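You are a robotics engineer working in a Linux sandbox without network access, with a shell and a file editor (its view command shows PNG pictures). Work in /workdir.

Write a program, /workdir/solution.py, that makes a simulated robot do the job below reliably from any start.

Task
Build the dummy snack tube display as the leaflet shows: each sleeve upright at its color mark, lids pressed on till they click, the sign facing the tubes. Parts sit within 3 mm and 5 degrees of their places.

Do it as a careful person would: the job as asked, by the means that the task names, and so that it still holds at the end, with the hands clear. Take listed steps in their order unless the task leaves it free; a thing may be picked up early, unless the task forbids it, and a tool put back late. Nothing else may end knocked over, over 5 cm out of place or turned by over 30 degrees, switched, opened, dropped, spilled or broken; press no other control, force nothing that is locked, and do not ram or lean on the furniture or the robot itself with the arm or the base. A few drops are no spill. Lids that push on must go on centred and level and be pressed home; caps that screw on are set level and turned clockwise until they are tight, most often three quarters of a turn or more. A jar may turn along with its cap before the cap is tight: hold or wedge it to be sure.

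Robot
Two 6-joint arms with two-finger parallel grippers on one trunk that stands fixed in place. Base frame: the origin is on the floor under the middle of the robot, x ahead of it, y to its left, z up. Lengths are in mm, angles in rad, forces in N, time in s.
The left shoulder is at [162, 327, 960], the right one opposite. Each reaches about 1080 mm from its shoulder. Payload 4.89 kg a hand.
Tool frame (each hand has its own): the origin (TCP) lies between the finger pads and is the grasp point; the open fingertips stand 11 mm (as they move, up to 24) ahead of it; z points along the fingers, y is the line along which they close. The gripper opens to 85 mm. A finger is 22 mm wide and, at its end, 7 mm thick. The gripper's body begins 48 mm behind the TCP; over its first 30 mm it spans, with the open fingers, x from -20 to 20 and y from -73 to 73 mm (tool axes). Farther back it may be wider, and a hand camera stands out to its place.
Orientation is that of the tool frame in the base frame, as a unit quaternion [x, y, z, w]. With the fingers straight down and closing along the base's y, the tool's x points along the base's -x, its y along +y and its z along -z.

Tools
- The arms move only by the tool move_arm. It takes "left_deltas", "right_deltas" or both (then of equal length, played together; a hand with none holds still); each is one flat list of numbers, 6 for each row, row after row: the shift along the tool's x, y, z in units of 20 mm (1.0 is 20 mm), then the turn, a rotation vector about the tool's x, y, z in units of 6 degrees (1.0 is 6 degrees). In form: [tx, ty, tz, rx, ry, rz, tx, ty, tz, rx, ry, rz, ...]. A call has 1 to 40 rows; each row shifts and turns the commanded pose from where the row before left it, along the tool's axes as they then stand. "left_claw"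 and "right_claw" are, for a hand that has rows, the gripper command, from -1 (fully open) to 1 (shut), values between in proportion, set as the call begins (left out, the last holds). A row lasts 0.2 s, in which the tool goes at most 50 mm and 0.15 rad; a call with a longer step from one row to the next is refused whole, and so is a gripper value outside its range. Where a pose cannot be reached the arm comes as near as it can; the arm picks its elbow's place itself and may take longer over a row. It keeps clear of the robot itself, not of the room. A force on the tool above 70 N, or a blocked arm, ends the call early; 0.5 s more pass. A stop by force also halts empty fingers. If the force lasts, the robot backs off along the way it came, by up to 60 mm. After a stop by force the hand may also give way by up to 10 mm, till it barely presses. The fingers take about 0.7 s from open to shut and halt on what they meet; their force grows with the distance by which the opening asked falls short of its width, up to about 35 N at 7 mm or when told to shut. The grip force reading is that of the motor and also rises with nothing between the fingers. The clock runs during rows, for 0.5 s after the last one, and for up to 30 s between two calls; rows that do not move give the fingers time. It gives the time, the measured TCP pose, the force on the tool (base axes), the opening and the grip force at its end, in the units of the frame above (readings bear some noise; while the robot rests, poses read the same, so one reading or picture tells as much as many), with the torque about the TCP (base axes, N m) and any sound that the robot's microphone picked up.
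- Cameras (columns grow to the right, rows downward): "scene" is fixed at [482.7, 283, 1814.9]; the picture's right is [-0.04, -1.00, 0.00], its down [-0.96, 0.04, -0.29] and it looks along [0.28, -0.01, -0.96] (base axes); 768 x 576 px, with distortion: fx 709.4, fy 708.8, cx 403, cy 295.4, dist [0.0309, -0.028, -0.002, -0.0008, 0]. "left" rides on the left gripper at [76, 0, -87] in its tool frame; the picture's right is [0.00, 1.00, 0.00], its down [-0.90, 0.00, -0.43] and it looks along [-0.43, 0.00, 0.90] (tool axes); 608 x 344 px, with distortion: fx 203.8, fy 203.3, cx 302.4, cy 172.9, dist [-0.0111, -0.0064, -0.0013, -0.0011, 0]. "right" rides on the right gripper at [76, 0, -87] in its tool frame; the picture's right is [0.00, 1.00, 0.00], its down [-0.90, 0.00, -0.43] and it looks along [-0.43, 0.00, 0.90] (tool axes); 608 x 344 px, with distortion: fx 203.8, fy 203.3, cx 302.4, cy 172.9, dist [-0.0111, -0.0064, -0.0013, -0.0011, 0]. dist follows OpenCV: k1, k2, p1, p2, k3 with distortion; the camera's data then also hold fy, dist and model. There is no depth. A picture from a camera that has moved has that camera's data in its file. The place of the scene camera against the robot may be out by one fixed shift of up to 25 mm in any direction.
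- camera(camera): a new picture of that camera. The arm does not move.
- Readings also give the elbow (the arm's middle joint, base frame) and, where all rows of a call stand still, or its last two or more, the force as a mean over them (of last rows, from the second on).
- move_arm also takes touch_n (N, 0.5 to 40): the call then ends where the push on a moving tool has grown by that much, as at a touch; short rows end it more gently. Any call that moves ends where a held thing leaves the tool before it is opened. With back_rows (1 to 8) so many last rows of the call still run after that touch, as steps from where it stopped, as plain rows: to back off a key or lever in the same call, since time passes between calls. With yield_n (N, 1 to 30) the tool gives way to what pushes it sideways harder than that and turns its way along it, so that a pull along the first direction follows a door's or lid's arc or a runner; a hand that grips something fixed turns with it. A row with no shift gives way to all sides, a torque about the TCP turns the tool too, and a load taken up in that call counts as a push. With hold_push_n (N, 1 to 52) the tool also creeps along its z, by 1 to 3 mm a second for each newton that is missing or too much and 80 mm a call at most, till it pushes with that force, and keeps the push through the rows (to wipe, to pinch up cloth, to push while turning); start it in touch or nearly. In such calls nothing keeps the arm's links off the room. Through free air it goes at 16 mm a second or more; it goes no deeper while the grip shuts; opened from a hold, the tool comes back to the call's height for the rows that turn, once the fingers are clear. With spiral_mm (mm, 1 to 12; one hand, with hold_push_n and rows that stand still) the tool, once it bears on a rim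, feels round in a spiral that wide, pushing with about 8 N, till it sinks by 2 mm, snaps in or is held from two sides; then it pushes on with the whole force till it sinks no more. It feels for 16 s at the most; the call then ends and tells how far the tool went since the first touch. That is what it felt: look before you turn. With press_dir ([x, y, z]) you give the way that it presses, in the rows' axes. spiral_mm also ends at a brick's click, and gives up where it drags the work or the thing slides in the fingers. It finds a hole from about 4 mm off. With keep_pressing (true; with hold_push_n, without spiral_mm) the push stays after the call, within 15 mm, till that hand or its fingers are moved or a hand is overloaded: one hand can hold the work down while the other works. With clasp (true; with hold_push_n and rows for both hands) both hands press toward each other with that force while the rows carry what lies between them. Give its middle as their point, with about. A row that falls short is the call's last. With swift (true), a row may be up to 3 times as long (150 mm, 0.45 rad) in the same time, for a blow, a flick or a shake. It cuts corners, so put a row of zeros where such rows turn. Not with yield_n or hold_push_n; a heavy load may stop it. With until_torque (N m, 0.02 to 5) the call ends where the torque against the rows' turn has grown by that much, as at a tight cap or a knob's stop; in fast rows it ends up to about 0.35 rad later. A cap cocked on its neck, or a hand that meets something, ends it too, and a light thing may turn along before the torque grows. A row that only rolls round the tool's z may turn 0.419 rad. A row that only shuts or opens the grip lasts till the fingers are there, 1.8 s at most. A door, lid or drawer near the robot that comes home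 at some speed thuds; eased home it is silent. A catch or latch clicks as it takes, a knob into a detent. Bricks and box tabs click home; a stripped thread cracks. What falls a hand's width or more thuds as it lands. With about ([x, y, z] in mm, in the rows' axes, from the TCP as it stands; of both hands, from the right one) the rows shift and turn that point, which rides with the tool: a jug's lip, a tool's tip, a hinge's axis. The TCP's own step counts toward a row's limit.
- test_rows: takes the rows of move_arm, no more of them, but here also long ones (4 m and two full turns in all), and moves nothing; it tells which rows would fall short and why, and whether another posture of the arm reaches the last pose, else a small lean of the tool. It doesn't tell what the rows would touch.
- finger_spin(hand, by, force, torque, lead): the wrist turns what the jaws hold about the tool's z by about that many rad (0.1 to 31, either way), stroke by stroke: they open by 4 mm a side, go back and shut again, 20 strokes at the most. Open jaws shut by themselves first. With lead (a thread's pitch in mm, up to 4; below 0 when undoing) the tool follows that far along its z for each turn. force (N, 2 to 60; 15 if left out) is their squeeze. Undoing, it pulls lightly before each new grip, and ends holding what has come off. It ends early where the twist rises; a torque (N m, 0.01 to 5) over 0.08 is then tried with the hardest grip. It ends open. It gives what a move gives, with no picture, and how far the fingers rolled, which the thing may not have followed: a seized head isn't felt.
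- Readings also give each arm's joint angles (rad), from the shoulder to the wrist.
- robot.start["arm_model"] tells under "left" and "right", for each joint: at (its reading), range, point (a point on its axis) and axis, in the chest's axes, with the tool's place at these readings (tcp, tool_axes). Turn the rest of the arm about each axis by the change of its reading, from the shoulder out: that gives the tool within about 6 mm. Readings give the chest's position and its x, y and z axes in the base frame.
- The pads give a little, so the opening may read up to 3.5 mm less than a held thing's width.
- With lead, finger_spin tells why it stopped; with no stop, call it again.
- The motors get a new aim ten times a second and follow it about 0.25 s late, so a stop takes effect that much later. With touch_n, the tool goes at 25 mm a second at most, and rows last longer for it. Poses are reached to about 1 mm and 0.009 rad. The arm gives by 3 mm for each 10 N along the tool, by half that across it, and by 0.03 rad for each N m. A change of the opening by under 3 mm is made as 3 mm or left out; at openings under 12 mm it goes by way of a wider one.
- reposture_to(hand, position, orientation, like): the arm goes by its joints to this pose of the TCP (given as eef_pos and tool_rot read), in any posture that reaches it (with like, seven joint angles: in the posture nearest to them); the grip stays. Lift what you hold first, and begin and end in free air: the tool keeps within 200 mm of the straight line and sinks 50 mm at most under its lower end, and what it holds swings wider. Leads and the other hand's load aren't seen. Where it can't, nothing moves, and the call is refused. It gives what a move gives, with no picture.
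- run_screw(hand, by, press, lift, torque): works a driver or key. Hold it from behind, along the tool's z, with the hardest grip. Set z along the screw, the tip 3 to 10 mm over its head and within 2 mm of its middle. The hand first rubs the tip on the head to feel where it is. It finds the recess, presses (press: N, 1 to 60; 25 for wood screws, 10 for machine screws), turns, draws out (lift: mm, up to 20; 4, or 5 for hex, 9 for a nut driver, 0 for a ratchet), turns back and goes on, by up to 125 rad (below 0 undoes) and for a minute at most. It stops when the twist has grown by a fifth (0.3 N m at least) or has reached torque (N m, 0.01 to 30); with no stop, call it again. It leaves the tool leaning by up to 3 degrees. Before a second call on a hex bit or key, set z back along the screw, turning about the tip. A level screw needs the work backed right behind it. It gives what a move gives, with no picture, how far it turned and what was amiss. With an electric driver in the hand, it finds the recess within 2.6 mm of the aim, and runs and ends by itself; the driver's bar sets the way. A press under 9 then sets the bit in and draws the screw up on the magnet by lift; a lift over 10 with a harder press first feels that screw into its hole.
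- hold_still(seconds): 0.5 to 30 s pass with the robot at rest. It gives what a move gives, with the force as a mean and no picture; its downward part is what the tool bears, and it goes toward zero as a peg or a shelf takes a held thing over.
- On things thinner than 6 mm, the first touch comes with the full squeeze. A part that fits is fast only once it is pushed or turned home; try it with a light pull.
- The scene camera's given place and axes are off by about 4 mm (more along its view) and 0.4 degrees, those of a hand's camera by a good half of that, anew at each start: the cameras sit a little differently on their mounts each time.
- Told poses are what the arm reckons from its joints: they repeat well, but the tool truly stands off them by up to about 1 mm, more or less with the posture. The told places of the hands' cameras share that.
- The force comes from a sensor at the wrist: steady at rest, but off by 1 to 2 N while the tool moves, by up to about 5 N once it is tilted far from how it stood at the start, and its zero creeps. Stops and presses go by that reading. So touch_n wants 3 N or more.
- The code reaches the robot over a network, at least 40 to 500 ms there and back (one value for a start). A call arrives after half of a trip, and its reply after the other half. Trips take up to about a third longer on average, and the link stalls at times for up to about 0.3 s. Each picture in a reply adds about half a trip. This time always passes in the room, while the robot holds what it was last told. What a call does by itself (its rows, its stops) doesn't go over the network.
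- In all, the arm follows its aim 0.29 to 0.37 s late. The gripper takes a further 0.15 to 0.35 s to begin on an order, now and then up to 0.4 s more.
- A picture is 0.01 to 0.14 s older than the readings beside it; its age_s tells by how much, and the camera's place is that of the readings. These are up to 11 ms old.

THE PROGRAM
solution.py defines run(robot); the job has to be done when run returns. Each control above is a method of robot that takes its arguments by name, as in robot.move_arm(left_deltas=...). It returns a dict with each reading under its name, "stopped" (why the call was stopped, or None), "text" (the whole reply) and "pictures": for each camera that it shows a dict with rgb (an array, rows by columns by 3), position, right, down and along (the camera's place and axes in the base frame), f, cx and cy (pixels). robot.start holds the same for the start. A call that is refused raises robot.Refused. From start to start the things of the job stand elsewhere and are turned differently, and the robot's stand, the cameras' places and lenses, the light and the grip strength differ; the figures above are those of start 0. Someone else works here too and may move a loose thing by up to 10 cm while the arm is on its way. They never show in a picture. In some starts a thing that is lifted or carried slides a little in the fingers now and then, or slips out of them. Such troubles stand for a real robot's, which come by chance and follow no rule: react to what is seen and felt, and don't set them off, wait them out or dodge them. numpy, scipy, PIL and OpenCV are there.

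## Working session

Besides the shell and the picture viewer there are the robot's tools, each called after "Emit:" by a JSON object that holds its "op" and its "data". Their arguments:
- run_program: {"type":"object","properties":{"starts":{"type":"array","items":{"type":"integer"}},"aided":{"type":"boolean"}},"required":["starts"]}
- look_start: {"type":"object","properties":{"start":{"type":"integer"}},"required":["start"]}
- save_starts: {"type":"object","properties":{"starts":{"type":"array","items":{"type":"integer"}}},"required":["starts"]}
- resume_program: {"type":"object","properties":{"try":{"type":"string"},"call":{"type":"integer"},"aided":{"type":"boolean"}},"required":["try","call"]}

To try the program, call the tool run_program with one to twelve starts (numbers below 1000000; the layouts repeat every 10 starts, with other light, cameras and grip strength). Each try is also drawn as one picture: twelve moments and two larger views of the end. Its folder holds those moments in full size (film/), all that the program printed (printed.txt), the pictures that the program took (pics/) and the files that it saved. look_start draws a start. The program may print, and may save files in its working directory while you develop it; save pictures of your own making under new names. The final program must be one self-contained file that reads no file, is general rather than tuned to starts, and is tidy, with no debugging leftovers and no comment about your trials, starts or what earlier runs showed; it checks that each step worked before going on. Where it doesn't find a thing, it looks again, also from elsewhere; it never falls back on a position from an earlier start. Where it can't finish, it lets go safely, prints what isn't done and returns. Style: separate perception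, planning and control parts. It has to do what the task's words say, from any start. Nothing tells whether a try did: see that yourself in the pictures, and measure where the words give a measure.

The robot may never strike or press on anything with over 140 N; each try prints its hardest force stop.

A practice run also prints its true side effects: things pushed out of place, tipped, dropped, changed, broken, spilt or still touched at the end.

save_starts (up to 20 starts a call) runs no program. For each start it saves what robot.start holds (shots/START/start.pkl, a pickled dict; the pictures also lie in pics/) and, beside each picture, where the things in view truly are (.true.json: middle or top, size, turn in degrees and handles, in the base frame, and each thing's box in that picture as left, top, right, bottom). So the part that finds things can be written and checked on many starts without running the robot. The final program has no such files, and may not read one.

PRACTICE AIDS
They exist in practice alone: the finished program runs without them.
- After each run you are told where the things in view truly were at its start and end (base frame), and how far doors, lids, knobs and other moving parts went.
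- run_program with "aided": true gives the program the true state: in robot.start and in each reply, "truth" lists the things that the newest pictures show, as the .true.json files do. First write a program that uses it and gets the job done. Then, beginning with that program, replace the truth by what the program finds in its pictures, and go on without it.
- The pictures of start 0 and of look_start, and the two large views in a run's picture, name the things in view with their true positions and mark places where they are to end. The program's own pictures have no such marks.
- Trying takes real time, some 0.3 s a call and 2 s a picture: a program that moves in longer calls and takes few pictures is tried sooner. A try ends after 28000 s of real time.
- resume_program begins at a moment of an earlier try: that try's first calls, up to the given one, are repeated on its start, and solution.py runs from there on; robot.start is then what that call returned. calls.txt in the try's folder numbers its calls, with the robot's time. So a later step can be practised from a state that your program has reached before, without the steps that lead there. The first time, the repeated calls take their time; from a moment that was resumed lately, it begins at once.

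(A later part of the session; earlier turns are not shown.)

```bash
cd /workdir && ls -la dev dev/old && wc -l dev/*.py && cat dev/p0_head.py
```

```text
dev:
total 240
drwxr-xr-x 3 agent agent  4096 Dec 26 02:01 .
drwxr-xr-x 8 agent agent  4096 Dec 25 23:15 ..
-rw-r--r-- 1 agent agent   280 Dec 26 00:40 build.sh
-rw-r--r-- 1 agent agent  7637 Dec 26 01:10 dbg.py
-rw-r--r-- 1 agent agent  2926 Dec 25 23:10 e1.py
-rw-r--r-- 1 agent agent  9183 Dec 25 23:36 e2.py
-rw-r--r-- 1 agent agent 11267 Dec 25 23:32 e3.py
-rw-r--r-- 1 agent agent  3452 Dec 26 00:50 lib.py
-rw-r--r-- 1 agent agent  2099 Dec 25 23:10 lib0.py
-rw-r--r-- 1 agent agent   740 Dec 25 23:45 logs.py
-rw-r--r-- 1 agent agent  1590 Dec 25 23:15 m1.py
-rw-r--r-- 1 agent agent   853 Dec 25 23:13 mont.py
drwxr-xr-x 2 agent agent  4096 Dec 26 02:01 old
-rw-r--r-- 1 agent agent  9364 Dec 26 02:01 p0_head.py
-rw-r--r-- 1 agent agent 25130 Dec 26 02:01 p1_see.py
-rw-r--r-- 1 agent agent 24436 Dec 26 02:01 p1_world.py
-rw-r--r-- 1 agent agent 24136 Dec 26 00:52 p2_plan.py
-rw-r--r-- 1 agent agent  5264 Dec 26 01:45 p3_ctl.py
-rw-r--r-- 1 agent agent 18276 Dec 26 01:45 p4_job.py
-rw-r--r-- 1 agent agent   420 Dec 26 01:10 resume.py
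-rw-r--r-- 1 agent agent   154 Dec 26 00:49 show.sh
-rw-r--r-- 1 agent agent   304 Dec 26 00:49 sub.py
-rw-r--r-- 1 agent agent   705 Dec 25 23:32 t2.py
-rw-r--r-- 1 agent agent  1328 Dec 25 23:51 t_cal.py
-rw-r--r-- 1 agent agent   429 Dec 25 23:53 t_cal2.py
-rw-r--r-- 1 agent agent  2436 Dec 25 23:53 t_dims.py
-rw-r--r-- 1 agent agent  1865 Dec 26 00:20 t_find.py
-rw-r--r-- 1 agent agent  2071 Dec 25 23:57 t_hand.py
-rw-r--r-- 1 agent agent  1863 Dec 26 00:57 t_held.py
-rw-r--r-- 1 agent agent  1120 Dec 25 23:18 t_kin.py
-rw-r--r-- 1 agent agent  2394 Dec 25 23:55 t_pdims.py
-rw-r--r-- 1 agent agent  2307 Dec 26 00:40 t_plan.py

dev/old:
total 116
drwxr-xr-x 2 agent agent  4096 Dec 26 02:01 .
drwxr-xr-x 3 agent agent  4096 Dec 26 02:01 ..
-rw-r--r-- 1 agent agent  8706 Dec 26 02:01 p0_head.py
-rw-r--r-- 1 agent agent 23494 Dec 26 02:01 p1_see.py
-rw-r--r-- 1 agent agent 16570 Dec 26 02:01 p1_world.py
-rw-r--r-- 1 agent agent 24136 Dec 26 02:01 p2_plan.py
-rw-r--r-- 1 agent agent  5264 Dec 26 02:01 p3_ctl.py
-rw-r--r-- 1 agent agent 18276 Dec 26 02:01 p4_job.py
   115 dev/dbg.py
    59 dev/e1.py
   154 dev/e2.py
   168 dev/e3.py
    64 dev/lib.py
    41 dev/lib0.py
    16 dev/logs.py
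    28 dev/m1.py
    16 dev/mont.py
   242 dev/p0_head.py
   466 dev/p1_see.py
   439 dev/p1_world.py
   479 dev/p2_plan.py
   130 dev/p3_ctl.py
   396 dev/p4_job.py
     5 dev/resume.py
     4 dev/sub.py
    14 dev/t2.py
    17 dev/t_cal.py
     6 dev/t_cal2.py
    38 dev/t_dims.py
    23 dev/t_find.py
    27 dev/t_hand.py
    29 dev/t_held.py
    24 dev/t_kin.py
    32 dev/t_pdims.py
    30 dev/t_plan.py
  3062 total
"""Builds the snack tube display: weights, cores, sleeves, lids, then the sign.

The file has five parts: the model of the things, perception, planning, control and the job.
Lengths are in mm, angles in rad, forces in N, places in the robot's base frame.
"""
import collections
import itertools
import math
from dataclasses import dataclass, field
from functools import cached_property, partial

import cv2
import numpy as np
from scipy.sparse.csgraph import dijkstra
from scipy.spatial.distance import cdist
from scipy.spatial.transform import Rotation

# ======================================================================================
# The things
# ======================================================================================

UP = np.array([0.0, 0.0, 1.0])
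NOMINAL_TABLE_Z = 740.0
COLORS = ("green", "pink", "blue")

# The stand's x runs along it and its y from the marks to the slot. The sign is printed on its -y face.
BOXES = {"stand": (270.0, 120.0, 23.0), "sign": (200.0, 3.0, 180.0), "rest": (120.0, 56.0, 21.0),
         "leaflet": (420.0, 4.0, 297.0)}
STAND_HALF, STAND_HEIGHT = (135.0, 60.0), 23.0
POCKET_X, POCKET_Y, POCKET_DEPTH = (-87.0, 0.0, 87.0), -14.0, 5.0
MARK_HALF, MARK_Y = (26.0, 6.5), -53.5
SLOT_HALF, SLOT_Y, SLOT_DEPTH = (101.0, 1.9), 46.05, 17.0
SIGN_HALF, SIGN_HEIGHT = 100.0, 180.0
REST_HALF, REST_HEIGHT, REST_FLOOR = (60.0, 28.0), 21.0, 5.0
LEAFLET_LEAN = math.radians(30)

DISC_HEIGHT, KNOB_RADIUS, KNOB_TOP_RADIUS = 9.5, 11.0, 9.4
CORE_TOP_RADIUS, CORE_TAPER, CORE_BORE = 21.8, 2.5, 11.5
SLEEVE_BORE, SLEEVE_BAND = 24.3, 6.5


@dataclass(frozen=True)
class Shape:
    """A round part: its size, where and how hard it is gripped, and how it joins the display."""
    radius: float
    height: float
    grip_width: float
    tip_height: float       # of the fingertips over the part's foot
    squeeze: float          # how far the opening asked falls short of the width
    seat: float             # of its foot over the pocket's floor, once it is home
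    entry: float            # the same, where it first meets what it goes on


SHAPES = {
    "weight": Shape(27.0, 29.0, 22.0, 12.0, 22.0, 0.0, POCKET_DEPTH),
    "core": Shape(24.0, 82.5, 48.0, 52.0, 20.0, DISC_HEIGHT, 29.0),
    "sleeve": Shape(27.0, 86.0, 54.0, 56.0, 3.0, DISC_HEIGHT, DISC_HEIGHT + 82.5),
    "lid": Shape(29.35, 14.5, 59.0, 2.0, 7.0, DISC_HEIGHT + 74.0, DISC_HEIGHT + 86.0),
}
DISC = Shape(27.0, DISC_HEIGHT, 54.0, -3.0, 20.0, 0.0, 0.0)      # by which an overturned weight is gripped
FALLEN_TILTS = {"weight": (2.27, np.pi), "core": (np.pi / 2,), "sleeve": (np.pi / 2,), "lid": ()}


def wrap(angle):
    return (angle + np.pi) % (2 * np.pi) - np.pi


def unit(v):
    return v / np.maximum(np.linalg.norm(v, axis=-1, keepdims=True), 1e-9)


def heading(angle):
    return np.array([math.cos(angle), math.sin(angle), 0.0])


def turn_z(angle):
    c, s = math.cos(angle), math.sin(angle)
    return np.array([[c, -s, 0.0], [s, c, 0.0], [0.0, 0.0, 1.0]])


def turn(vector):
    return Rotation.from_rotvec(vector).as_matrix()


@dataclass(frozen=True, eq=False)
class Frame:
    """A place and its axes (the columns of R)."""
    p: np.ndarray
    R: np.ndarray = field(default_factory=lambda: np.eye(3))

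    def __matmul__(self, other):
        axes = self.R @ other.R     # squared up, as rounding errors would grow from fit to fit
        return Frame(self.p + self.R @ other.p, 1.5 * axes - 0.5 * axes @ axes.T @ axes)

    def inverse(self):
        return Frame(-self.R.T @ self.p, self.R.T)

    def to_world(self, points):
        return np.asarray(points, float) @ self.R.T + self.p

    def to_local(self, points):
        return (np.asarray(points, float) - self.p) @ self.R

    def shifted(self, by):
        return Frame(self.p + by, self.R)

    def turned(self, vector, about):
        """Turned by a rotation vector in the base's axes about a point."""
        spin = turn(vector)
        return Frame(about + spin @ (self.p - about), spin @ self.R)

    def carry(self, balls):
        """Balls (x, y, z, radius) given in this frame, in the base's."""
        return np.c_[self.to_world(balls[:, :3]), balls[:, 3]]

    @property
    def yaw(self):
        return math.atan2(self.R[1, 0], self.R[0, 0])

    @property
    def tilt(self):
        return math.acos(np.clip(self.R[2, 2], -1, 1))


ORIGIN = Frame(np.zeros(3))


def angle_between(a, b):
    return Rotation.from_matrix(a.R.T @ b.R).magnitude()


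def standing(x, y, z, yaw=0.0):
    return Frame(np.array([x, y, z], float), turn_z(yaw))


def upside_down(height):
    """The frame of a thing of this height, turned over in its place, in its own."""
    return Frame(height * UP, np.diag([1.0, -1.0, -1.0]))


def axes_along(directions):
    """Axes with these z and a level x."""
    z = unit(directions)
    x = unit(np.cross(z, UP) + [1e-7, 0, 0])
    return np.stack([x, np.cross(z, x), z], -1)


def grid(*axes):
    return np.stack(np.meshgrid(*axes, indexing="ij"), -1).reshape(-1, len(axes)).astype(float)


HAND_CAMERA = Frame(np.array([75.7, 0.0, -87.0]), turn([0, -0.4453, 0]) @ turn_z(np.pi / 2))    # in the tool frame


def fingertip_reach(opening):
    """How far the fingertips stand ahead of the TCP; they swing on a parallel linkage."""
    return math.sqrt(57.5 ** 2 - (opening / 2 - 5.7) ** 2) - 33.0


def hand_balls(opening):
    """The hand as balls (x, y, z, radius) in the tool frame."""
    half, tip = opening / 2, fingertip_reach(opening)
    balls = []
    for side in (-1, 1):
        for x in (-7.0, 0.0, 7.0):
            balls += [(x, side * (half + 3.7), tip - back, 4.0) for back in (4, 11, 18, 26)]
        balls += [(x, side * (half + 7.5), tip - 16, 4.5) for x in (-6.0, 6.0)]
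        for x in (-6.0, 6.0):
            balls += [(x, side * (half + 8), tip - 27, 7.5), (x, side * (half + 10), tip - 40, 9.5),
                      (x, side * (half + 22), tip - 51, 9.5)]
        for share in (0.3, 0.65, 1.0):
            z = (tip - 51) * (1 - share) - 84 * share
            balls += [(x, side * ((half + 22) * (1 - share) + 52 * share), z, 12.0) for x in (-8.0, 8.0)]
        balls += [(x, side * (half + 7), tip - 45, 7.5) for x in (-12.0, 12.0)]
        balls += [(x, side * (half / 2 + 10), (tip - 105) / 2, 9.0) for x in (-11.0, 11.0)]
        balls += [(x, side * 10, -62.0, 13.0) for x in (-8.0, 8.0)] + [(0.0, side * 22, -82.0, 22.0)]
    balls += [(0.0, 0.0, -105.0, 41.0), (0.0, 0.0, -140.0, 46.0)]
    balls += [(82.0, 0.0, -97.0, 22.0), (55.0, 0.0, -112.0, 12.0)]
    balls += [(-48.0, y, z, 22.0) for y in (-15.0, 15.0) for z in (-112.0, -132.0)]
    return np.array(balls)


@dataclass(eq=False)
class Thing:
    """Something on the table. Its frame's origin is the middle of its foot."""
    kind: str
    frame: Frame
    error: float = 30.0     # how well its place is known
    sure: bool = True       # false while it may have been moved or have fallen
    votes: np.ndarray = field(default_factory=lambda: np.zeros(len(COLORS)))

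    @property
    def color(self):
        """A sleeve's colour, once enough of its side has been seen."""
        return COLORS[self.votes.argmax()] if self.votes.max() > 5 + 0.7 * self.votes.sum() else None

    @property
    def upright(self):
        return self.frame.tilt < 0.1

    @property
    def half(self):
        """Half of its size along its own axes."""
        if self.kind in SHAPES:
            shape = SHAPES[self.kind]
            return np.array([shape.radius, shape.radius, shape.height / 2])
        return np.array(BOXES[self.kind]) / 2

    @property
    def centre(self):
        return self.frame.to_world(self.half[2] * UP)

    def surface(self):
        """Points that span its hull."""
        if self.kind in SHAPES:
            angles = np.arange(20) * np.pi / 10
            ring = np.stack([np.cos(angles), np.sin(angles), 0 * angles], 1)
            levels = [(self.half[0], 0.0), (self.half[0], 2 * self.half[2])]
            if self.kind == "weight":
                levels[1:] = [(self.half[0], DISC_HEIGHT), (KNOB_RADIUS, 2 * self.half[2])]
            return self.frame.to_world(np.vstack([radius * ring + z * UP for radius, z in levels]))
        shares = np.linspace(-1, 1, 7)
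        return self.frame.to_world(grid(shares, (-1, 1), shares + 1) * self.half)

    def distance(self, points):
        """How far points lie outside of it."""
        local = self.frame.to_local(points)
        if self.kind not in SHAPES:
            gaps = [np.abs(local - self.half[2] * UP) - self.half]
        else:
            across, pieces = np.hypot(local[..., 0], local[..., 1]), [(self.half[0], self.half[2])]
            if self.kind == "weight":
                pieces = [(self.half[0], DISC_HEIGHT / 2), (KNOB_RADIUS, self.half[2])]
            gaps = [np.stack([across - radius, np.abs(local[..., 2] - half) - half], -1) for radius, half in pieces]
        return np.minimum.reduce([np.linalg.norm(np.maximum(gap, 0), axis=-1) + np.minimum(gap.max(-1), 0)
                                  for gap in gaps])


def resting(kind, place, yaw=0.0, tilt=0.0):
    """The frame of a thing that rests with its middle over a place, its top tilted toward its +y."""
    thing = Thing(kind, Frame(np.zeros(3), turn_z(yaw) @ turn([-tilt, 0, 0])))
    return thing.frame.shifted(place - np.r_[thing.centre[:2], thing.surface()[:, 2].min()])
```

```bash
cd /workdir && cat dev/p1_see.py
```

```text
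# ======================================================================================
# Perception
# ======================================================================================

ANY_TINT = (0.0, 0.0, 0.0)
BRIGHT = (0.58, 0.58, 0.58)
DARK = (-0.58, -0.58, -0.58)
YELLOW = (0.55, 0.55, -0.63)
WARM = (0.71, 0.0, -0.71)
PINK = (0.71, -0.71, 0.0)
HUES = {"yellow": (42, 72, 0.18), "wood": (16, 54, 0.24), "green": (85, 170, 0.3), "pink": (300, 358, 0.3),
        "blue": (198, 245, 0.35)}     # from, to (degrees) and the least saturation
SLIVER = 0.015      # the angle under which a face's two edges run together


def camera_frame(picture):
    axes = np.array([picture["right"], picture["down"], picture["along"]], float).T
    return Frame(np.array(picture["position"], float), Rotation.from_matrix(axes).as_matrix())


@dataclass
class Calibration:
    """A camera's true frame in the told one, and by how much what it shows may still be out."""
    slack: float
    correction: Frame = ORIGIN


class View:
    """One picture with its camera."""

    def __init__(self, picture, calibration):
        self.told, self.calibration = camera_frame(picture), calibration
        self.frame = self.told @ calibration.correction
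        self.focal = np.array([picture["f"], picture.get("fy", picture["f"])], float)
        self.middle = np.array([picture["cx"], picture["cy"]], float)
        self.dist = np.array(picture.get("dist", np.zeros(5)), float)
        self.rgb = cv2.GaussianBlur(np.asarray(picture["rgb"], np.float32), (0, 0), 0.6)
        self.size = np.array(self.rgb.shape[1::-1])
        self.robot_depth = np.full(self.rgb.shape[:2], np.inf, np.float32)

    @cached_property
    def colors(self):
        """For each name of a colour, the pixels that have it."""
        hue, saturation, value = cv2.split(cv2.cvtColor(self.rgb / 255, cv2.COLOR_RGB2HSV))
        grey = saturation < 0.3
        dull = value[grey & (value > 0.1) & (value < 0.62) & np.isinf(self.robot_depth)]
        table = np.median(dull) if dull.size else 0.4
        found = {name: (hue > low) & (hue < high) & (saturation > least) & (value > 0.12)
                 for name, (low, high, least) in HUES.items()}
        glaring = value > 0.92
        found["wood"] &= (hue < 42) | (glaring & (saturation < 0.5))
        found["yellow"] &= (saturation > 0.5) | (value > 0.75)
        wood, white = found["wood"], grey & (value > 1.5 * table)
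        bore = (wood & (value < 1.6 * table)) | (value < 0.5 * table)
        found.update({"grey": grey, "pale": grey & (value > 1.05 * table), "white": white, "table": grey & ~white,
                      "lit wood": wood & (value > table), "no wood": ~wood, "glare": grey & (value > 0.97),
                      "tube": np.logical_or.reduce([found[name] for name in COLORS] + [bore]),
                      "print": found["pink"] | found["yellow"] | wood})
        return found

    @cached_property
    def grain(self):
        """How clearly the picture changes along one direction, as the cosine and sine of twice its angle."""
        dx, dy = (cv2.Sobel(self.rgb, cv2.CV_32F, *order) / 8 for order in ((1, 0), (0, 1)))
        xx, yy, xy = (cv2.GaussianBlur(product.sum(-1), (0, 0), 0.8) for product in (dx * dx, dy * dy, dx * dy))
        return np.stack([xx - yy, 2 * xy], -1) / (xx + yy + 10.0 ** 2)[..., None]

    def lens(self, local):
        """Pixels of points given in the camera's frame."""
        flat = local[..., :2] / np.maximum(local[..., 2:], 5.0)
        x, y = flat[..., 0], flat[..., 1]
        k1, k2, p1, p2, k3 = self.dist
        r2 = np.minimum(x * x + y * y, 4.0)
        gain = 1 + r2 * (k1 + r2 * (k2 + r2 * k3))
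        near = r2 < 4.0
        bent = np.stack([x * gain + near * (2 * p1 * x * y + p2 * (r2 + 2 * x * x)),
                         y * gain + near * (p1 * (r2 + 2 * y * y) + 2 * p2 * x * y)], -1)
        return bent * self.focal + self.middle

    def pixels(self, points):
        return self.lens(self.frame.to_local(points))

    def error(self, places):
        """How well this picture tells the place of what stands there."""
        rays = self.frame.p - places
        return self.calibration.slack + 0.7 * (rays ** 2).sum(-1) / (self.focal[0] * np.maximum(rays[..., 2], 10))

    def inside(self, pixels, margin=2):
        return ((pixels >= margin) & (pixels <= self.size - 1 - margin)).all(-1)

    def at(self, image, pixels):
        """An image's values at the nearest pixels."""
        whole = np.clip(np.rint(pixels), 0, self.size - 1).astype(int)
        return image[whole[..., 1], whole[..., 0]]

    def _cover(self, depth, points, distance):
        local = self.frame.to_local(points)
        local = local[local[:, 2] > 10]
        if len(local) >= 3:
            hull = cv2.convexHull(np.rint(np.clip(self.lens(local), -4000, 4000)).astype(np.int32))
            x, y, w, h = cv2.boundingRect(hull)
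            window = depth[max(y, 0):max(y + h, 0), max(x, 0):max(x + w, 0)]
            if window.size:
                mask = np.zeros(window.shape, np.uint8)
                cv2.fillConvexPoly(mask, hull - (max(x, 0), max(y, 0)), 1)
                window[(mask > 0) & (window > distance)] = distance

    def mask_robot(self, balls):
        """Marks what the robot hides, given as balls (x, y, z, radius)."""
        angles = np.arange(10) * np.pi / 5
        for *centre, radius in balls:
            ray = centre - self.frame.p
            if np.linalg.norm(ray) > radius + 10:
                side = unit(np.cross(ray, self.frame.R[:, 0]))
                ring = np.outer(np.cos(angles), side) + np.outer(np.sin(angles), unit(np.cross(ray, side)))
                self._cover(self.robot_depth, centre + 1.08 * radius * ring, 0.0)

    def depth_of(self, things):
        """For each pixel, how far away the robot or the nearest of these things is."""
        depth = self.robot_depth.copy()
        for thing in things:
            if thing.kind != "stand":
                self._cover(depth, thing.surface(), np.linalg.norm(thing.centre - self.frame.p))
        return cv2.erode(depth, np.ones((5, 5), np.uint8))

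    def unhidden(self, local, depth):
        pixels = self.lens(local)
        return (self.inside(pixels) & (local[..., 2] > 20)
                & (np.linalg.norm(local, axis=-1) < self.at(depth, pixels)))

    def find_edges(self, pixels, normals, tints, reach):
        """Looks along each normal for an edge whose inner side has more of the tint.

        Returns the edges' offsets in pixels, their strengths and how much brighter their inner sides are.
        """
        steps = np.arange(-math.ceil(2 * reach) - 2, math.ceil(2 * reach) + 3) / 2
        along = normals[:, ::-1] * [1, -1]
        profile = 0.0
        for aside in (-1.0, 0.0, 1.0):
            samples = (pixels + aside * along)[:, None] + steps[:, None] * normals[:, None]
            profile = profile + cv2.remap(self.rgb, samples.astype(np.float32), None, cv2.INTER_CUBIC,
                                          borderMode=cv2.BORDER_REPLICATE) / 3
        fall = profile[:, :-2] - profile[:, 2:]
        contrast = np.linalg.norm(fall, axis=-1)
        tinted = np.maximum(np.einsum("nsc,nc->ns", fall, tints) - 1.0, 0)
        strength = np.where(tints.any(1)[:, None], np.sqrt(tinted * contrast), contrast)
        before, here, after = strength[:, :-2], strength[:, 1:-1], strength[:, 2:]
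        places = steps[2:-2]
        merit = np.where((here >= before) & (here > after) & (here > 4),
                         np.sqrt(np.abs(here)) * np.exp(-(places / reach) ** 2), 0)
        rows, best = np.arange(len(pixels)), merit.argmax(1)
        a, b, c = before[rows, best], here[rows, best], after[rows, best]
        offsets = places[best] + 0.25 * np.clip((c - a) / np.maximum(2 * b - a - c, 1e-6), -1, 1)
        return offsets, np.where(merit[rows, best] > 0, b, 0.0), fall[rows, best + 1].mean(-1)


@dataclass
class Outline:
    """Points on a thing's edges in its own frame, each with the edge's direction, the way out
    of the thing, the tint of its inner side and whether it is in sight."""
    points: np.ndarray
    tangents: np.ndarray
    outward: np.ndarray
    tints: np.ndarray
    in_sight: np.ndarray

    @staticmethod
    def joined(pieces):
        """Each piece is a tuple of the five fields, broadcast to (eyes, points)."""
        columns = [[np.broadcast_to(value, piece[4].shape + (3,)) for value in piece[:4]] + [piece[4]]
                   for piece in pieces]
        return Outline(*(np.concatenate(column, axis=1) for column in zip(*columns)))

    def first(self, keep):
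        """The kept points of the first eye."""
        return Outline(*(value[0][keep] for value in vars(self).values()))


def ring_edge(eyes, count, radius, z, upper, lower, tint, crease=None, below=None):
    """A round edge between two faces, whose normals rise by the given degrees.

    The tint holds where the edge is a contour. Where both faces are in sight, the edge is left
    out unless its upper side's tint is given as the crease, and the face below is no mere sliver.
    """
    angles = (np.arange(count) + 0.5) * 2 * np.pi / count
    radial = np.stack([np.cos(angles), np.sin(angles), 0 * angles], 1)
    points = radius * radial + z * UP
    rays = eyes[:, None] - points

    def normal(degrees):
        return math.cos(math.radians(degrees)) * radial + math.sin(math.radians(degrees)) * UP

    over, under = (rays * normal(upper)).sum(-1), (rays * normal(lower)).sum(-1)
    both, in_sight = (over > 0) & (under > 0), (over > 0) != (under > 0)
    if crease:
        in_sight |= both & (under * (below or 1e3) > SLIVER * (rays ** 2).sum(-1))
    middle = (upper + lower) / 2
    return (points, np.cross(UP, radial), np.where(both[..., None], normal(middle - 90), normal(middle)),
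            np.where(both[..., None], crease or tint, tint), in_sight)


def side_edges(eyes, count, radius, low, high, tint):
    """The two lines along which a cylinder's side turns away from the eye."""
    distance = np.hypot(eyes[:, 0], eyes[:, 1])
    spread = np.arccos(np.clip(radius / np.maximum(distance, 1e-6), 0, 1))
    angles = np.arctan2(eyes[:, 1], eyes[:, 0])[:, None] + spread[:, None] * np.repeat([-1, 1], count)
    radial = np.stack([np.cos(angles), np.sin(angles), 0 * angles], -1)
    heights = np.tile(low + (high - low) * (np.arange(count) + 0.5) / count, 2)
    in_sight = np.broadcast_to((distance > 1.3 * radius)[:, None], angles.shape)
    return radius * radial + heights[:, None] * UP, UP, radial, tint, in_sight


def line_edge(eyes, spacing, a, b, outward, tint, face=UP, unless=None):
    """A straight edge of a face. It is left out where the face across it (unless) shows as a sliver."""
    a, b, face = np.array(a, float), np.array(b, float), np.array(face, float)
    count = max(1, round((np.linalg.norm(b - a) - 4) / spacing))
    points = (a + b) / 2 + np.outer((np.arange(count) + 0.5) / count - 0.5, b - a - 4 * unit(b - a))
    rays = eyes[:, None] - points
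    in_sight = unit(rays) @ face > 0.08
    if unless:
        width = (rays @ np.array(outward, float)) * unless / (rays ** 2).sum(-1)
        in_sight &= (width < 0) | (width > SLIVER)
    return points, unit(b - a), np.array(outward, float), tint, in_sight


def rectangle_edges(eyes, spacing, middle, half, z, tint, sides=(0, 1, 2, 3), unless=None):
    corners = [(middle[0] + sx * half[0], middle[1] + sy * half[1], z)
               for sx, sy in ((-1, -1), (1, -1), (1, 1), (-1, 1), (-1, -1))]
    outward = [(0, -1, 0), (1, 0, 0), (0, 1, 0), (-1, 0, 0)]
    return [line_edge(eyes, spacing, corners[i], corners[i + 1], outward[i], tint, unless=unless) for i in sides]


def face_edges(eyes, spacing, kind, side, tint):
    """The edges of a card's front (side -1) or back, the bottom one first."""
    width, thickness, height = BOXES[kind]
    corners = [(x * width / 2, side * thickness / 2, z * height) for x, z in ((-1, 0), (1, 0), (1, 1), (-1, 1), (-1, 0))]
    outward = [(0, 0, -1), (1, 0, 0), (0, 0, 1), (-1, 0, 0)]
    return [line_edge(eyes, spacing, a, b, out, tint, (0, side, 0)) for a, b, out in zip(corners, corners[1:], outward)]


def outline(kind, eyes, density=1.0):
    """The edges of a kind of thing, as seen from each of some places in its own frame."""
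    n, spacing = round(64 * density), 3.0 / density
    if kind in SHAPES:
        radius, top = SHAPES[kind].radius, SHAPES[kind].height
    if kind == "weight":
        pieces = [ring_edge(eyes, n, radius, DISC_HEIGHT, 90, 0, ANY_TINT, ANY_TINT),
                  ring_edge(eyes, n // 2, KNOB_TOP_RADIUS, top, 90, 40, ANY_TINT, ANY_TINT),
                  ring_edge(eyes, n, radius, 0.0, -90, -90, ANY_TINT, ANY_TINT),
                  side_edges(eyes, n // 16, KNOB_RADIUS, DISC_HEIGHT, top - 3, ANY_TINT)]
    elif kind == "core":
        pieces = [ring_edge(eyes, n, CORE_TOP_RADIUS, top, 90, 30, WARM, ANY_TINT),
                  ring_edge(eyes, n, radius, top - CORE_TAPER, 30, 0, WARM, BRIGHT, top),
                  ring_edge(eyes, n, radius, 0.0, 0, -90, WARM),
                  ring_edge(eyes, n // 2, CORE_BORE, 0.0, -90, -90, BRIGHT, BRIGHT),
                  side_edges(eyes, n // 4, radius, 0.0, top - CORE_TAPER, WARM)]
    elif kind == "sleeve":
        pieces = [ring_edge(eyes, n, radius, top, 90, 0, ANY_TINT, ANY_TINT),
                  ring_edge(eyes, n, SLEEVE_BORE, top, 90, 90, DARK, DARK),
                  ring_edge(eyes, n, radius - 0.8, SLEEVE_BAND, 0, 0, DARK, DARK, top),
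                  side_edges(eyes, n // 4, radius, SLEEVE_BAND, top, ANY_TINT)]
    elif kind == "lid":
        pieces = [ring_edge(eyes, n, radius, top, 90, 0, YELLOW, BRIGHT, top),
                  ring_edge(eyes, n, radius, 0.0, 0, -90, YELLOW),
                  side_edges(eyes, n // 16, radius, 0.0, top, YELLOW)]
    elif kind == "stand":
        pieces = rectangle_edges(eyes, spacing, (0, 0), STAND_HALF, STAND_HEIGHT, BRIGHT, unless=STAND_HEIGHT)
        pieces += rectangle_edges(eyes, spacing, (0, SLOT_Y), SLOT_HALF, STAND_HEIGHT, DARK)
        for x in POCKET_X:
            pieces += rectangle_edges(eyes, spacing, (x, MARK_Y), MARK_HALF, STAND_HEIGHT, DARK, (1, 2, 3))
    elif kind == "leaflet":
        pieces = face_edges(eyes, 3 * spacing, kind, -1, BRIGHT)
    elif kind == "sign":
        pieces = face_edges(eyes, spacing, kind, -1, PINK) + face_edges(eyes, spacing, kind, 1, ANY_TINT)
        pieces += rectangle_edges(eyes, spacing, (0, 0), (SIGN_HALF, BOXES[kind][1] / 2), SIGN_HEIGHT, BRIGHT, (0, 2))
    elif kind == "rest":
        pieces = rectangle_edges(eyes, spacing, (0, 0), REST_HALF, REST_HEIGHT, WARM)
        pieces = [piece[:4] + (piece[4] & (piece[0][:, 1] * eyes[:, 1:2] > -3000),) for piece in pieces]
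        for side in (-1, 1):
            pieces += [(piece[0] + REST_FLOOR * UP,) + piece[1:4] + (piece[4] | (np.abs(unit(eyes)[:, 1:2]) < 0.1),)
                       for piece in face_edges(eyes, 2 * spacing, "sign", side, ANY_TINT)[1:]]
    return Outline.joined(pieces)


class Sighting:
    """The edges of one thing in one view, found near where they are expected."""

    def __init__(self, view, kind, depth):
        self.view, self.kind, self.depth = view, kind, depth

    def search(self, pose, reach):
        """The pose is the thing's frame in the camera's."""
        edges = outline(self.kind, pose.inverse().p[None])
        edges = edges.first(edges.in_sight[0] & self.view.unhidden(pose.to_world(edges.points[0]), self.depth))
        self.points = edges.points
        pixels = self.view.lens(pose.to_world(edges.points))
        normals = unit(self.view.lens(pose.to_world(edges.points + 0.2 * edges.tangents)) - pixels)[:, ::-1] * [1, -1]
        out = self.view.lens(pose.to_world(edges.points + 0.2 * edges.outward)) - pixels
        self.normals = normals * np.where((normals * out).sum(1) < 0, -1, 1)[:, None]
        offsets = strengths = brighter = np.zeros(0)
        if len(pixels):
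            offsets, strengths, brighter = self.view.find_edges(pixels, self.normals, edges.tints, reach)
        self.glow = np.tanh(brighter / 30)
        self.found = pixels + offsets[:, None] * self.normals
        self.trust = strengths ** 2 / (strengths ** 2 + 12.0 ** 2)

    def errors(self, pose, glow=0.0):
        """In pixels along the normals. Bright things look wider by the glow."""
        return ((self.view.lens(pose.to_world(self.points)) - self.found) * self.normals).sum(1) + glow * self.glow


@dataclass
class Fit:
    values: np.ndarray
    spread: np.ndarray      # what is left of each value's uncertainty
    match: float            # the share of the edges in sight that were found where they belong
    count: int


def adjust(sightings, model, spread, reaches=(4.0, 2.5, 1.5, 1.5), start=None):
    """Fits values, each near zero within its spread, so that the edges meet those in the pictures.

    For the values, the model gives each sighting's (pose, glow).
    """
    spread = np.array(spread, float)
    values = np.zeros(len(spread)) if start is None else np.array(start, float)

    def errors(at):
        return np.concatenate([s.errors(*placed) for s, placed in zip(sightings, model(at))])

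    for reach in reaches:
        for sighting, (pose, _) in zip(sightings, model(values)):
            sighting.search(pose, reach)
        trust, error = np.concatenate([s.trust for s in sightings]), errors(values)
        slopes = np.stack([(errors(values + 0.01 * step) - error) * 100 for step in np.diag(spread)], 1)
        move = np.zeros(len(spread))
        for scale in np.array([0.6, 0.4, 0.3, 0.3]) * reach:
            weights = 1.5 * trust / (1 + ((error + slopes @ move) / scale) ** 2) ** 2
            information = slopes.T @ (weights[:, None] * slopes) + np.eye(len(spread))
            move = -np.linalg.solve(information, slopes.T @ (weights * error) + values / spread)
        values = values + move * spread
    match = (trust * (np.abs(errors(values)) < 0.8)).sum() / max(len(trust), 1)
    return Fit(values, spread * np.sqrt(np.diag(np.linalg.inv(information))), match, len(trust))


@dataclass
class Probe:
    """Points of a thing, in its own frame, that show a colour, if they are seen from their side."""
    points: np.ndarray
    color: str
    facing: tuple = (0, 0, 0)
    least_cosine: float = -1.0


def probes(kind):
    if kind == "stand":
        around = np.r_[grid((-152, 152), (-40, 0, 40), [12]), grid((-110, -40, 40, 110), (-77, 77), [12])]
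        return [Probe(grid((-128, -44, 44, 128), (-38, 0, 32), [STAND_HEIGHT]), "white"), Probe(around, "table")]
    if kind == "leaflet":
        row = np.linspace(-198, 198, 9)
        return [Probe(np.r_[grid(row, [0], [12]), grid((-200, 200), [0], (60, 110, 160, 210))], "white"),
                Probe(np.r_[grid(row, [-10], [-12]), grid((-224, 224), [0], (10, 40))], "table")]
    if kind == "rest":
        around = np.r_[grid((-74, 74), (-20, 20), [12]), grid((-45, 0, 45), (-44, 44), [12])]
        halves = [Probe(grid((-52, -18, 18, 52), [18 * side], [REST_HEIGHT]), "wood", (0, side, 0), -0.03)
                  for side in (-1, 1)]
        return halves + [Probe(around, "no wood"),
                         Probe(grid((-88, 0, 88), [0], (35, 100, 170)), "print", (0, -1, 0), 0.15),
                         Probe(grid((-88, 0, 88), [0], (35, 100, 170)), "grey", (0, 1, 0), 0.15)]
    radius, top = SHAPES[kind].radius, SHAPES[kind].height
    ring = 0.7 * radius * np.array([heading(angle) for angle in np.arange(6) * np.pi / 3])
    if kind == "weight":
        return [Probe(ring + DISC_HEIGHT * UP, "pale")]
    color = {"core": "lit wood", "sleeve": "tube", "lid": "yellow"}[kind]
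    return [Probe(np.r_[ring + (top - 3) * UP, ring + 0.4 * top * UP], color)]


def color_scores(view, kind, places, axes, depth, glare=False):
    """For each place, how well the picture's colours suit a thing that stands there.

    The axes hold for all places, or there are some for each. With glare, washed-out pixels suit too.
    """
    scores = np.ones(len(places))
    for probe in probes(kind):
        local = view.frame.to_local(places[:, None] + probe.points @ np.swapaxes(axes, -1, -2))
        seen, pixels = view.unhidden(local, depth), view.lens(local)
        suits = view.at(view.colors[probe.color], pixels) | (glare and view.at(view.colors["glare"], pixels))
        share = (suits & seen).sum(1) / np.maximum(seen.sum(1), 0.6 * len(probe.points))
        facing = (unit(view.frame.p - places) * (axes @ probe.facing)).sum(-1) > probe.least_cosine
        scores *= np.where(facing, share, 1.0)
    return scores


def edge_scores(view, kind, places, axes, depth):
    """The same for the directions of the picture's edges. Also gives the share of the outline in sight."""
    scores, shares = [], []
    for some in np.array_split(np.arange(len(places)), len(places) // 1500 + 1):
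        own = axes if axes.ndim == 2 else axes[some]
        edges = outline(kind, ((view.frame.p - places[some])[:, None] @ own)[:, 0], 0.4)
        to_camera = np.swapaxes(own, -1, -2) @ view.frame.R
        local = view.frame.to_local(places[some])[:, None] + edges.points @ to_camera
        pixels = view.lens(local)
        x, y = np.moveaxis(unit(view.lens(local + 0.3 * edges.tangents @ to_camera) - pixels), -1, 0)
        seen = edges.in_sight & view.unhidden(local, depth)
        grain = view.at(view.grain, pixels)
        agreement = ((y * y - x * x) * grain[..., 0] - 2 * x * y * grain[..., 1]) * seen
        count = np.maximum(edges.in_sight.sum(1), 1)
        scores.append(agreement.sum(1) / np.maximum(seen.sum(1), 0.6 * count))
        shares.append(seen.sum(1) / count)
    return np.concatenate(scores), np.concatenate(shares)


def find(view, kind, ground, depth, tilt=0.0, count=4):
    """The likeliest frames of a kind of thing that rests on some of the ground's points, with their scores."""
    is_round = kind in SHAPES
    step = {"leaflet": 0.04, "stand": 0.07, "rest": 0.1}.get(kind, 0.17)
    yaws = [0.0] if is_round and abs(math.sin(tilt)) < 0.1 else np.arange(0, 2 * np.pi, step)
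    pixels = view.pixels(ground + Thing(kind, resting(kind, np.zeros(3), 0.0, tilt)).centre)
    nearby = cv2.blur(view.colors[probes(kind)[0].color].astype(np.float32), (21, 21))
    ground = ground[view.inside(pixels, -20) & (view.at(nearby, pixels) > 0.1)]
    tries = []
    for yaw in yaws:
        origin = resting(kind, np.zeros(3), yaw, tilt)
        colors = color_scores(view, kind, ground + origin.p, origin.R, depth)
        likely = colors > 0.35
        edges = edge_scores(view, kind, ground[likely] + origin.p, origin.R, depth)[0]
        tries.append(np.c_[colors[likely] * (0.2 + edges), ground[likely], np.full(len(edges), yaw)])
    tries = np.vstack(tries)
    found = []
    while len(tries) and len(found) < count:
        best = tries[tries[:, 0].argmax()]
        tries = tries[np.linalg.norm(tries[:, 1:3] - best[1:3], axis=1) > (30 if is_round else 70)]
        found.append(climb(view, kind, best[1:4], best[4], tilt, depth, len(yaws) > 1 and step))
    return sorted(found, key=lambda pair: -pair[0])


def climb(view, kind, place, yaw, tilt, depth, yaw_step):
    """Betters a rough place and yaw on ever finer grids. Returns (score, frame)."""
    turns = (0, np.pi) if kind in ("stand", "rest") else (0,)
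    for size in (4.0, 2.0, 1.0) if kind not in SHAPES else (1.5, 0.7):
        places, tries = place + grid(*[np.arange(-3, 4) * size] * 2, [0]), []
        for angle in yaw + np.add.outer(turns, np.arange(-3, 4) * yaw_step * size / 8 if yaw_step else [0]).ravel():
            origin = resting(kind, np.zeros(3), angle, tilt)
            scores = (edge_scores(view, kind, places + origin.p, origin.R, depth)[0]
                      * np.sqrt(color_scores(view, kind, places + origin.p, origin.R, depth)))
            tries.append((scores.max(), scores.argmax(), angle))
        score, index, yaw = max(tries)
        place = places[index]
    return score, resting(kind, place, yaw, tilt)


def swarm(views, depths, kind, centres, directions):
    """Breeds guesses at a round part's middle and axis toward what suits several views. Returns its best frame."""
    random, half = np.random.default_rng(0), SHAPES[kind].height / 2
    for scatter in (9.0, 7.0, 5.0, 4.0, 3.0, 2.0, 1.5, 1.0, 0.0):
        axes = axes_along(directions)
        places = centres - half * axes[..., 2]
        colors = sum(color_scores(view, kind, places, axes, depth) for view, depth in zip(views, depths))
        likely = np.argsort(-colors)[:700]
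        edges = sum(edge_scores(view, kind, places[likely], axes[likely], depth)[0] for view, depth in zip(views, depths))
        best = likely[np.argsort(-colors[likely] * (0.25 + edges / len(views)))[:35]]
        parents = np.resize(best, 700)
        noise = random.normal(0, scatter, (700, 6)) * random.random((700, 1)) * (np.arange(700) >= len(best))[:, None]
        centres, directions = centres[parents] + noise[:, :3], axes[parents, :, 2] + noise[:, 3:] / 30
    return Frame(places[best[0]], axes[best[0]])
```

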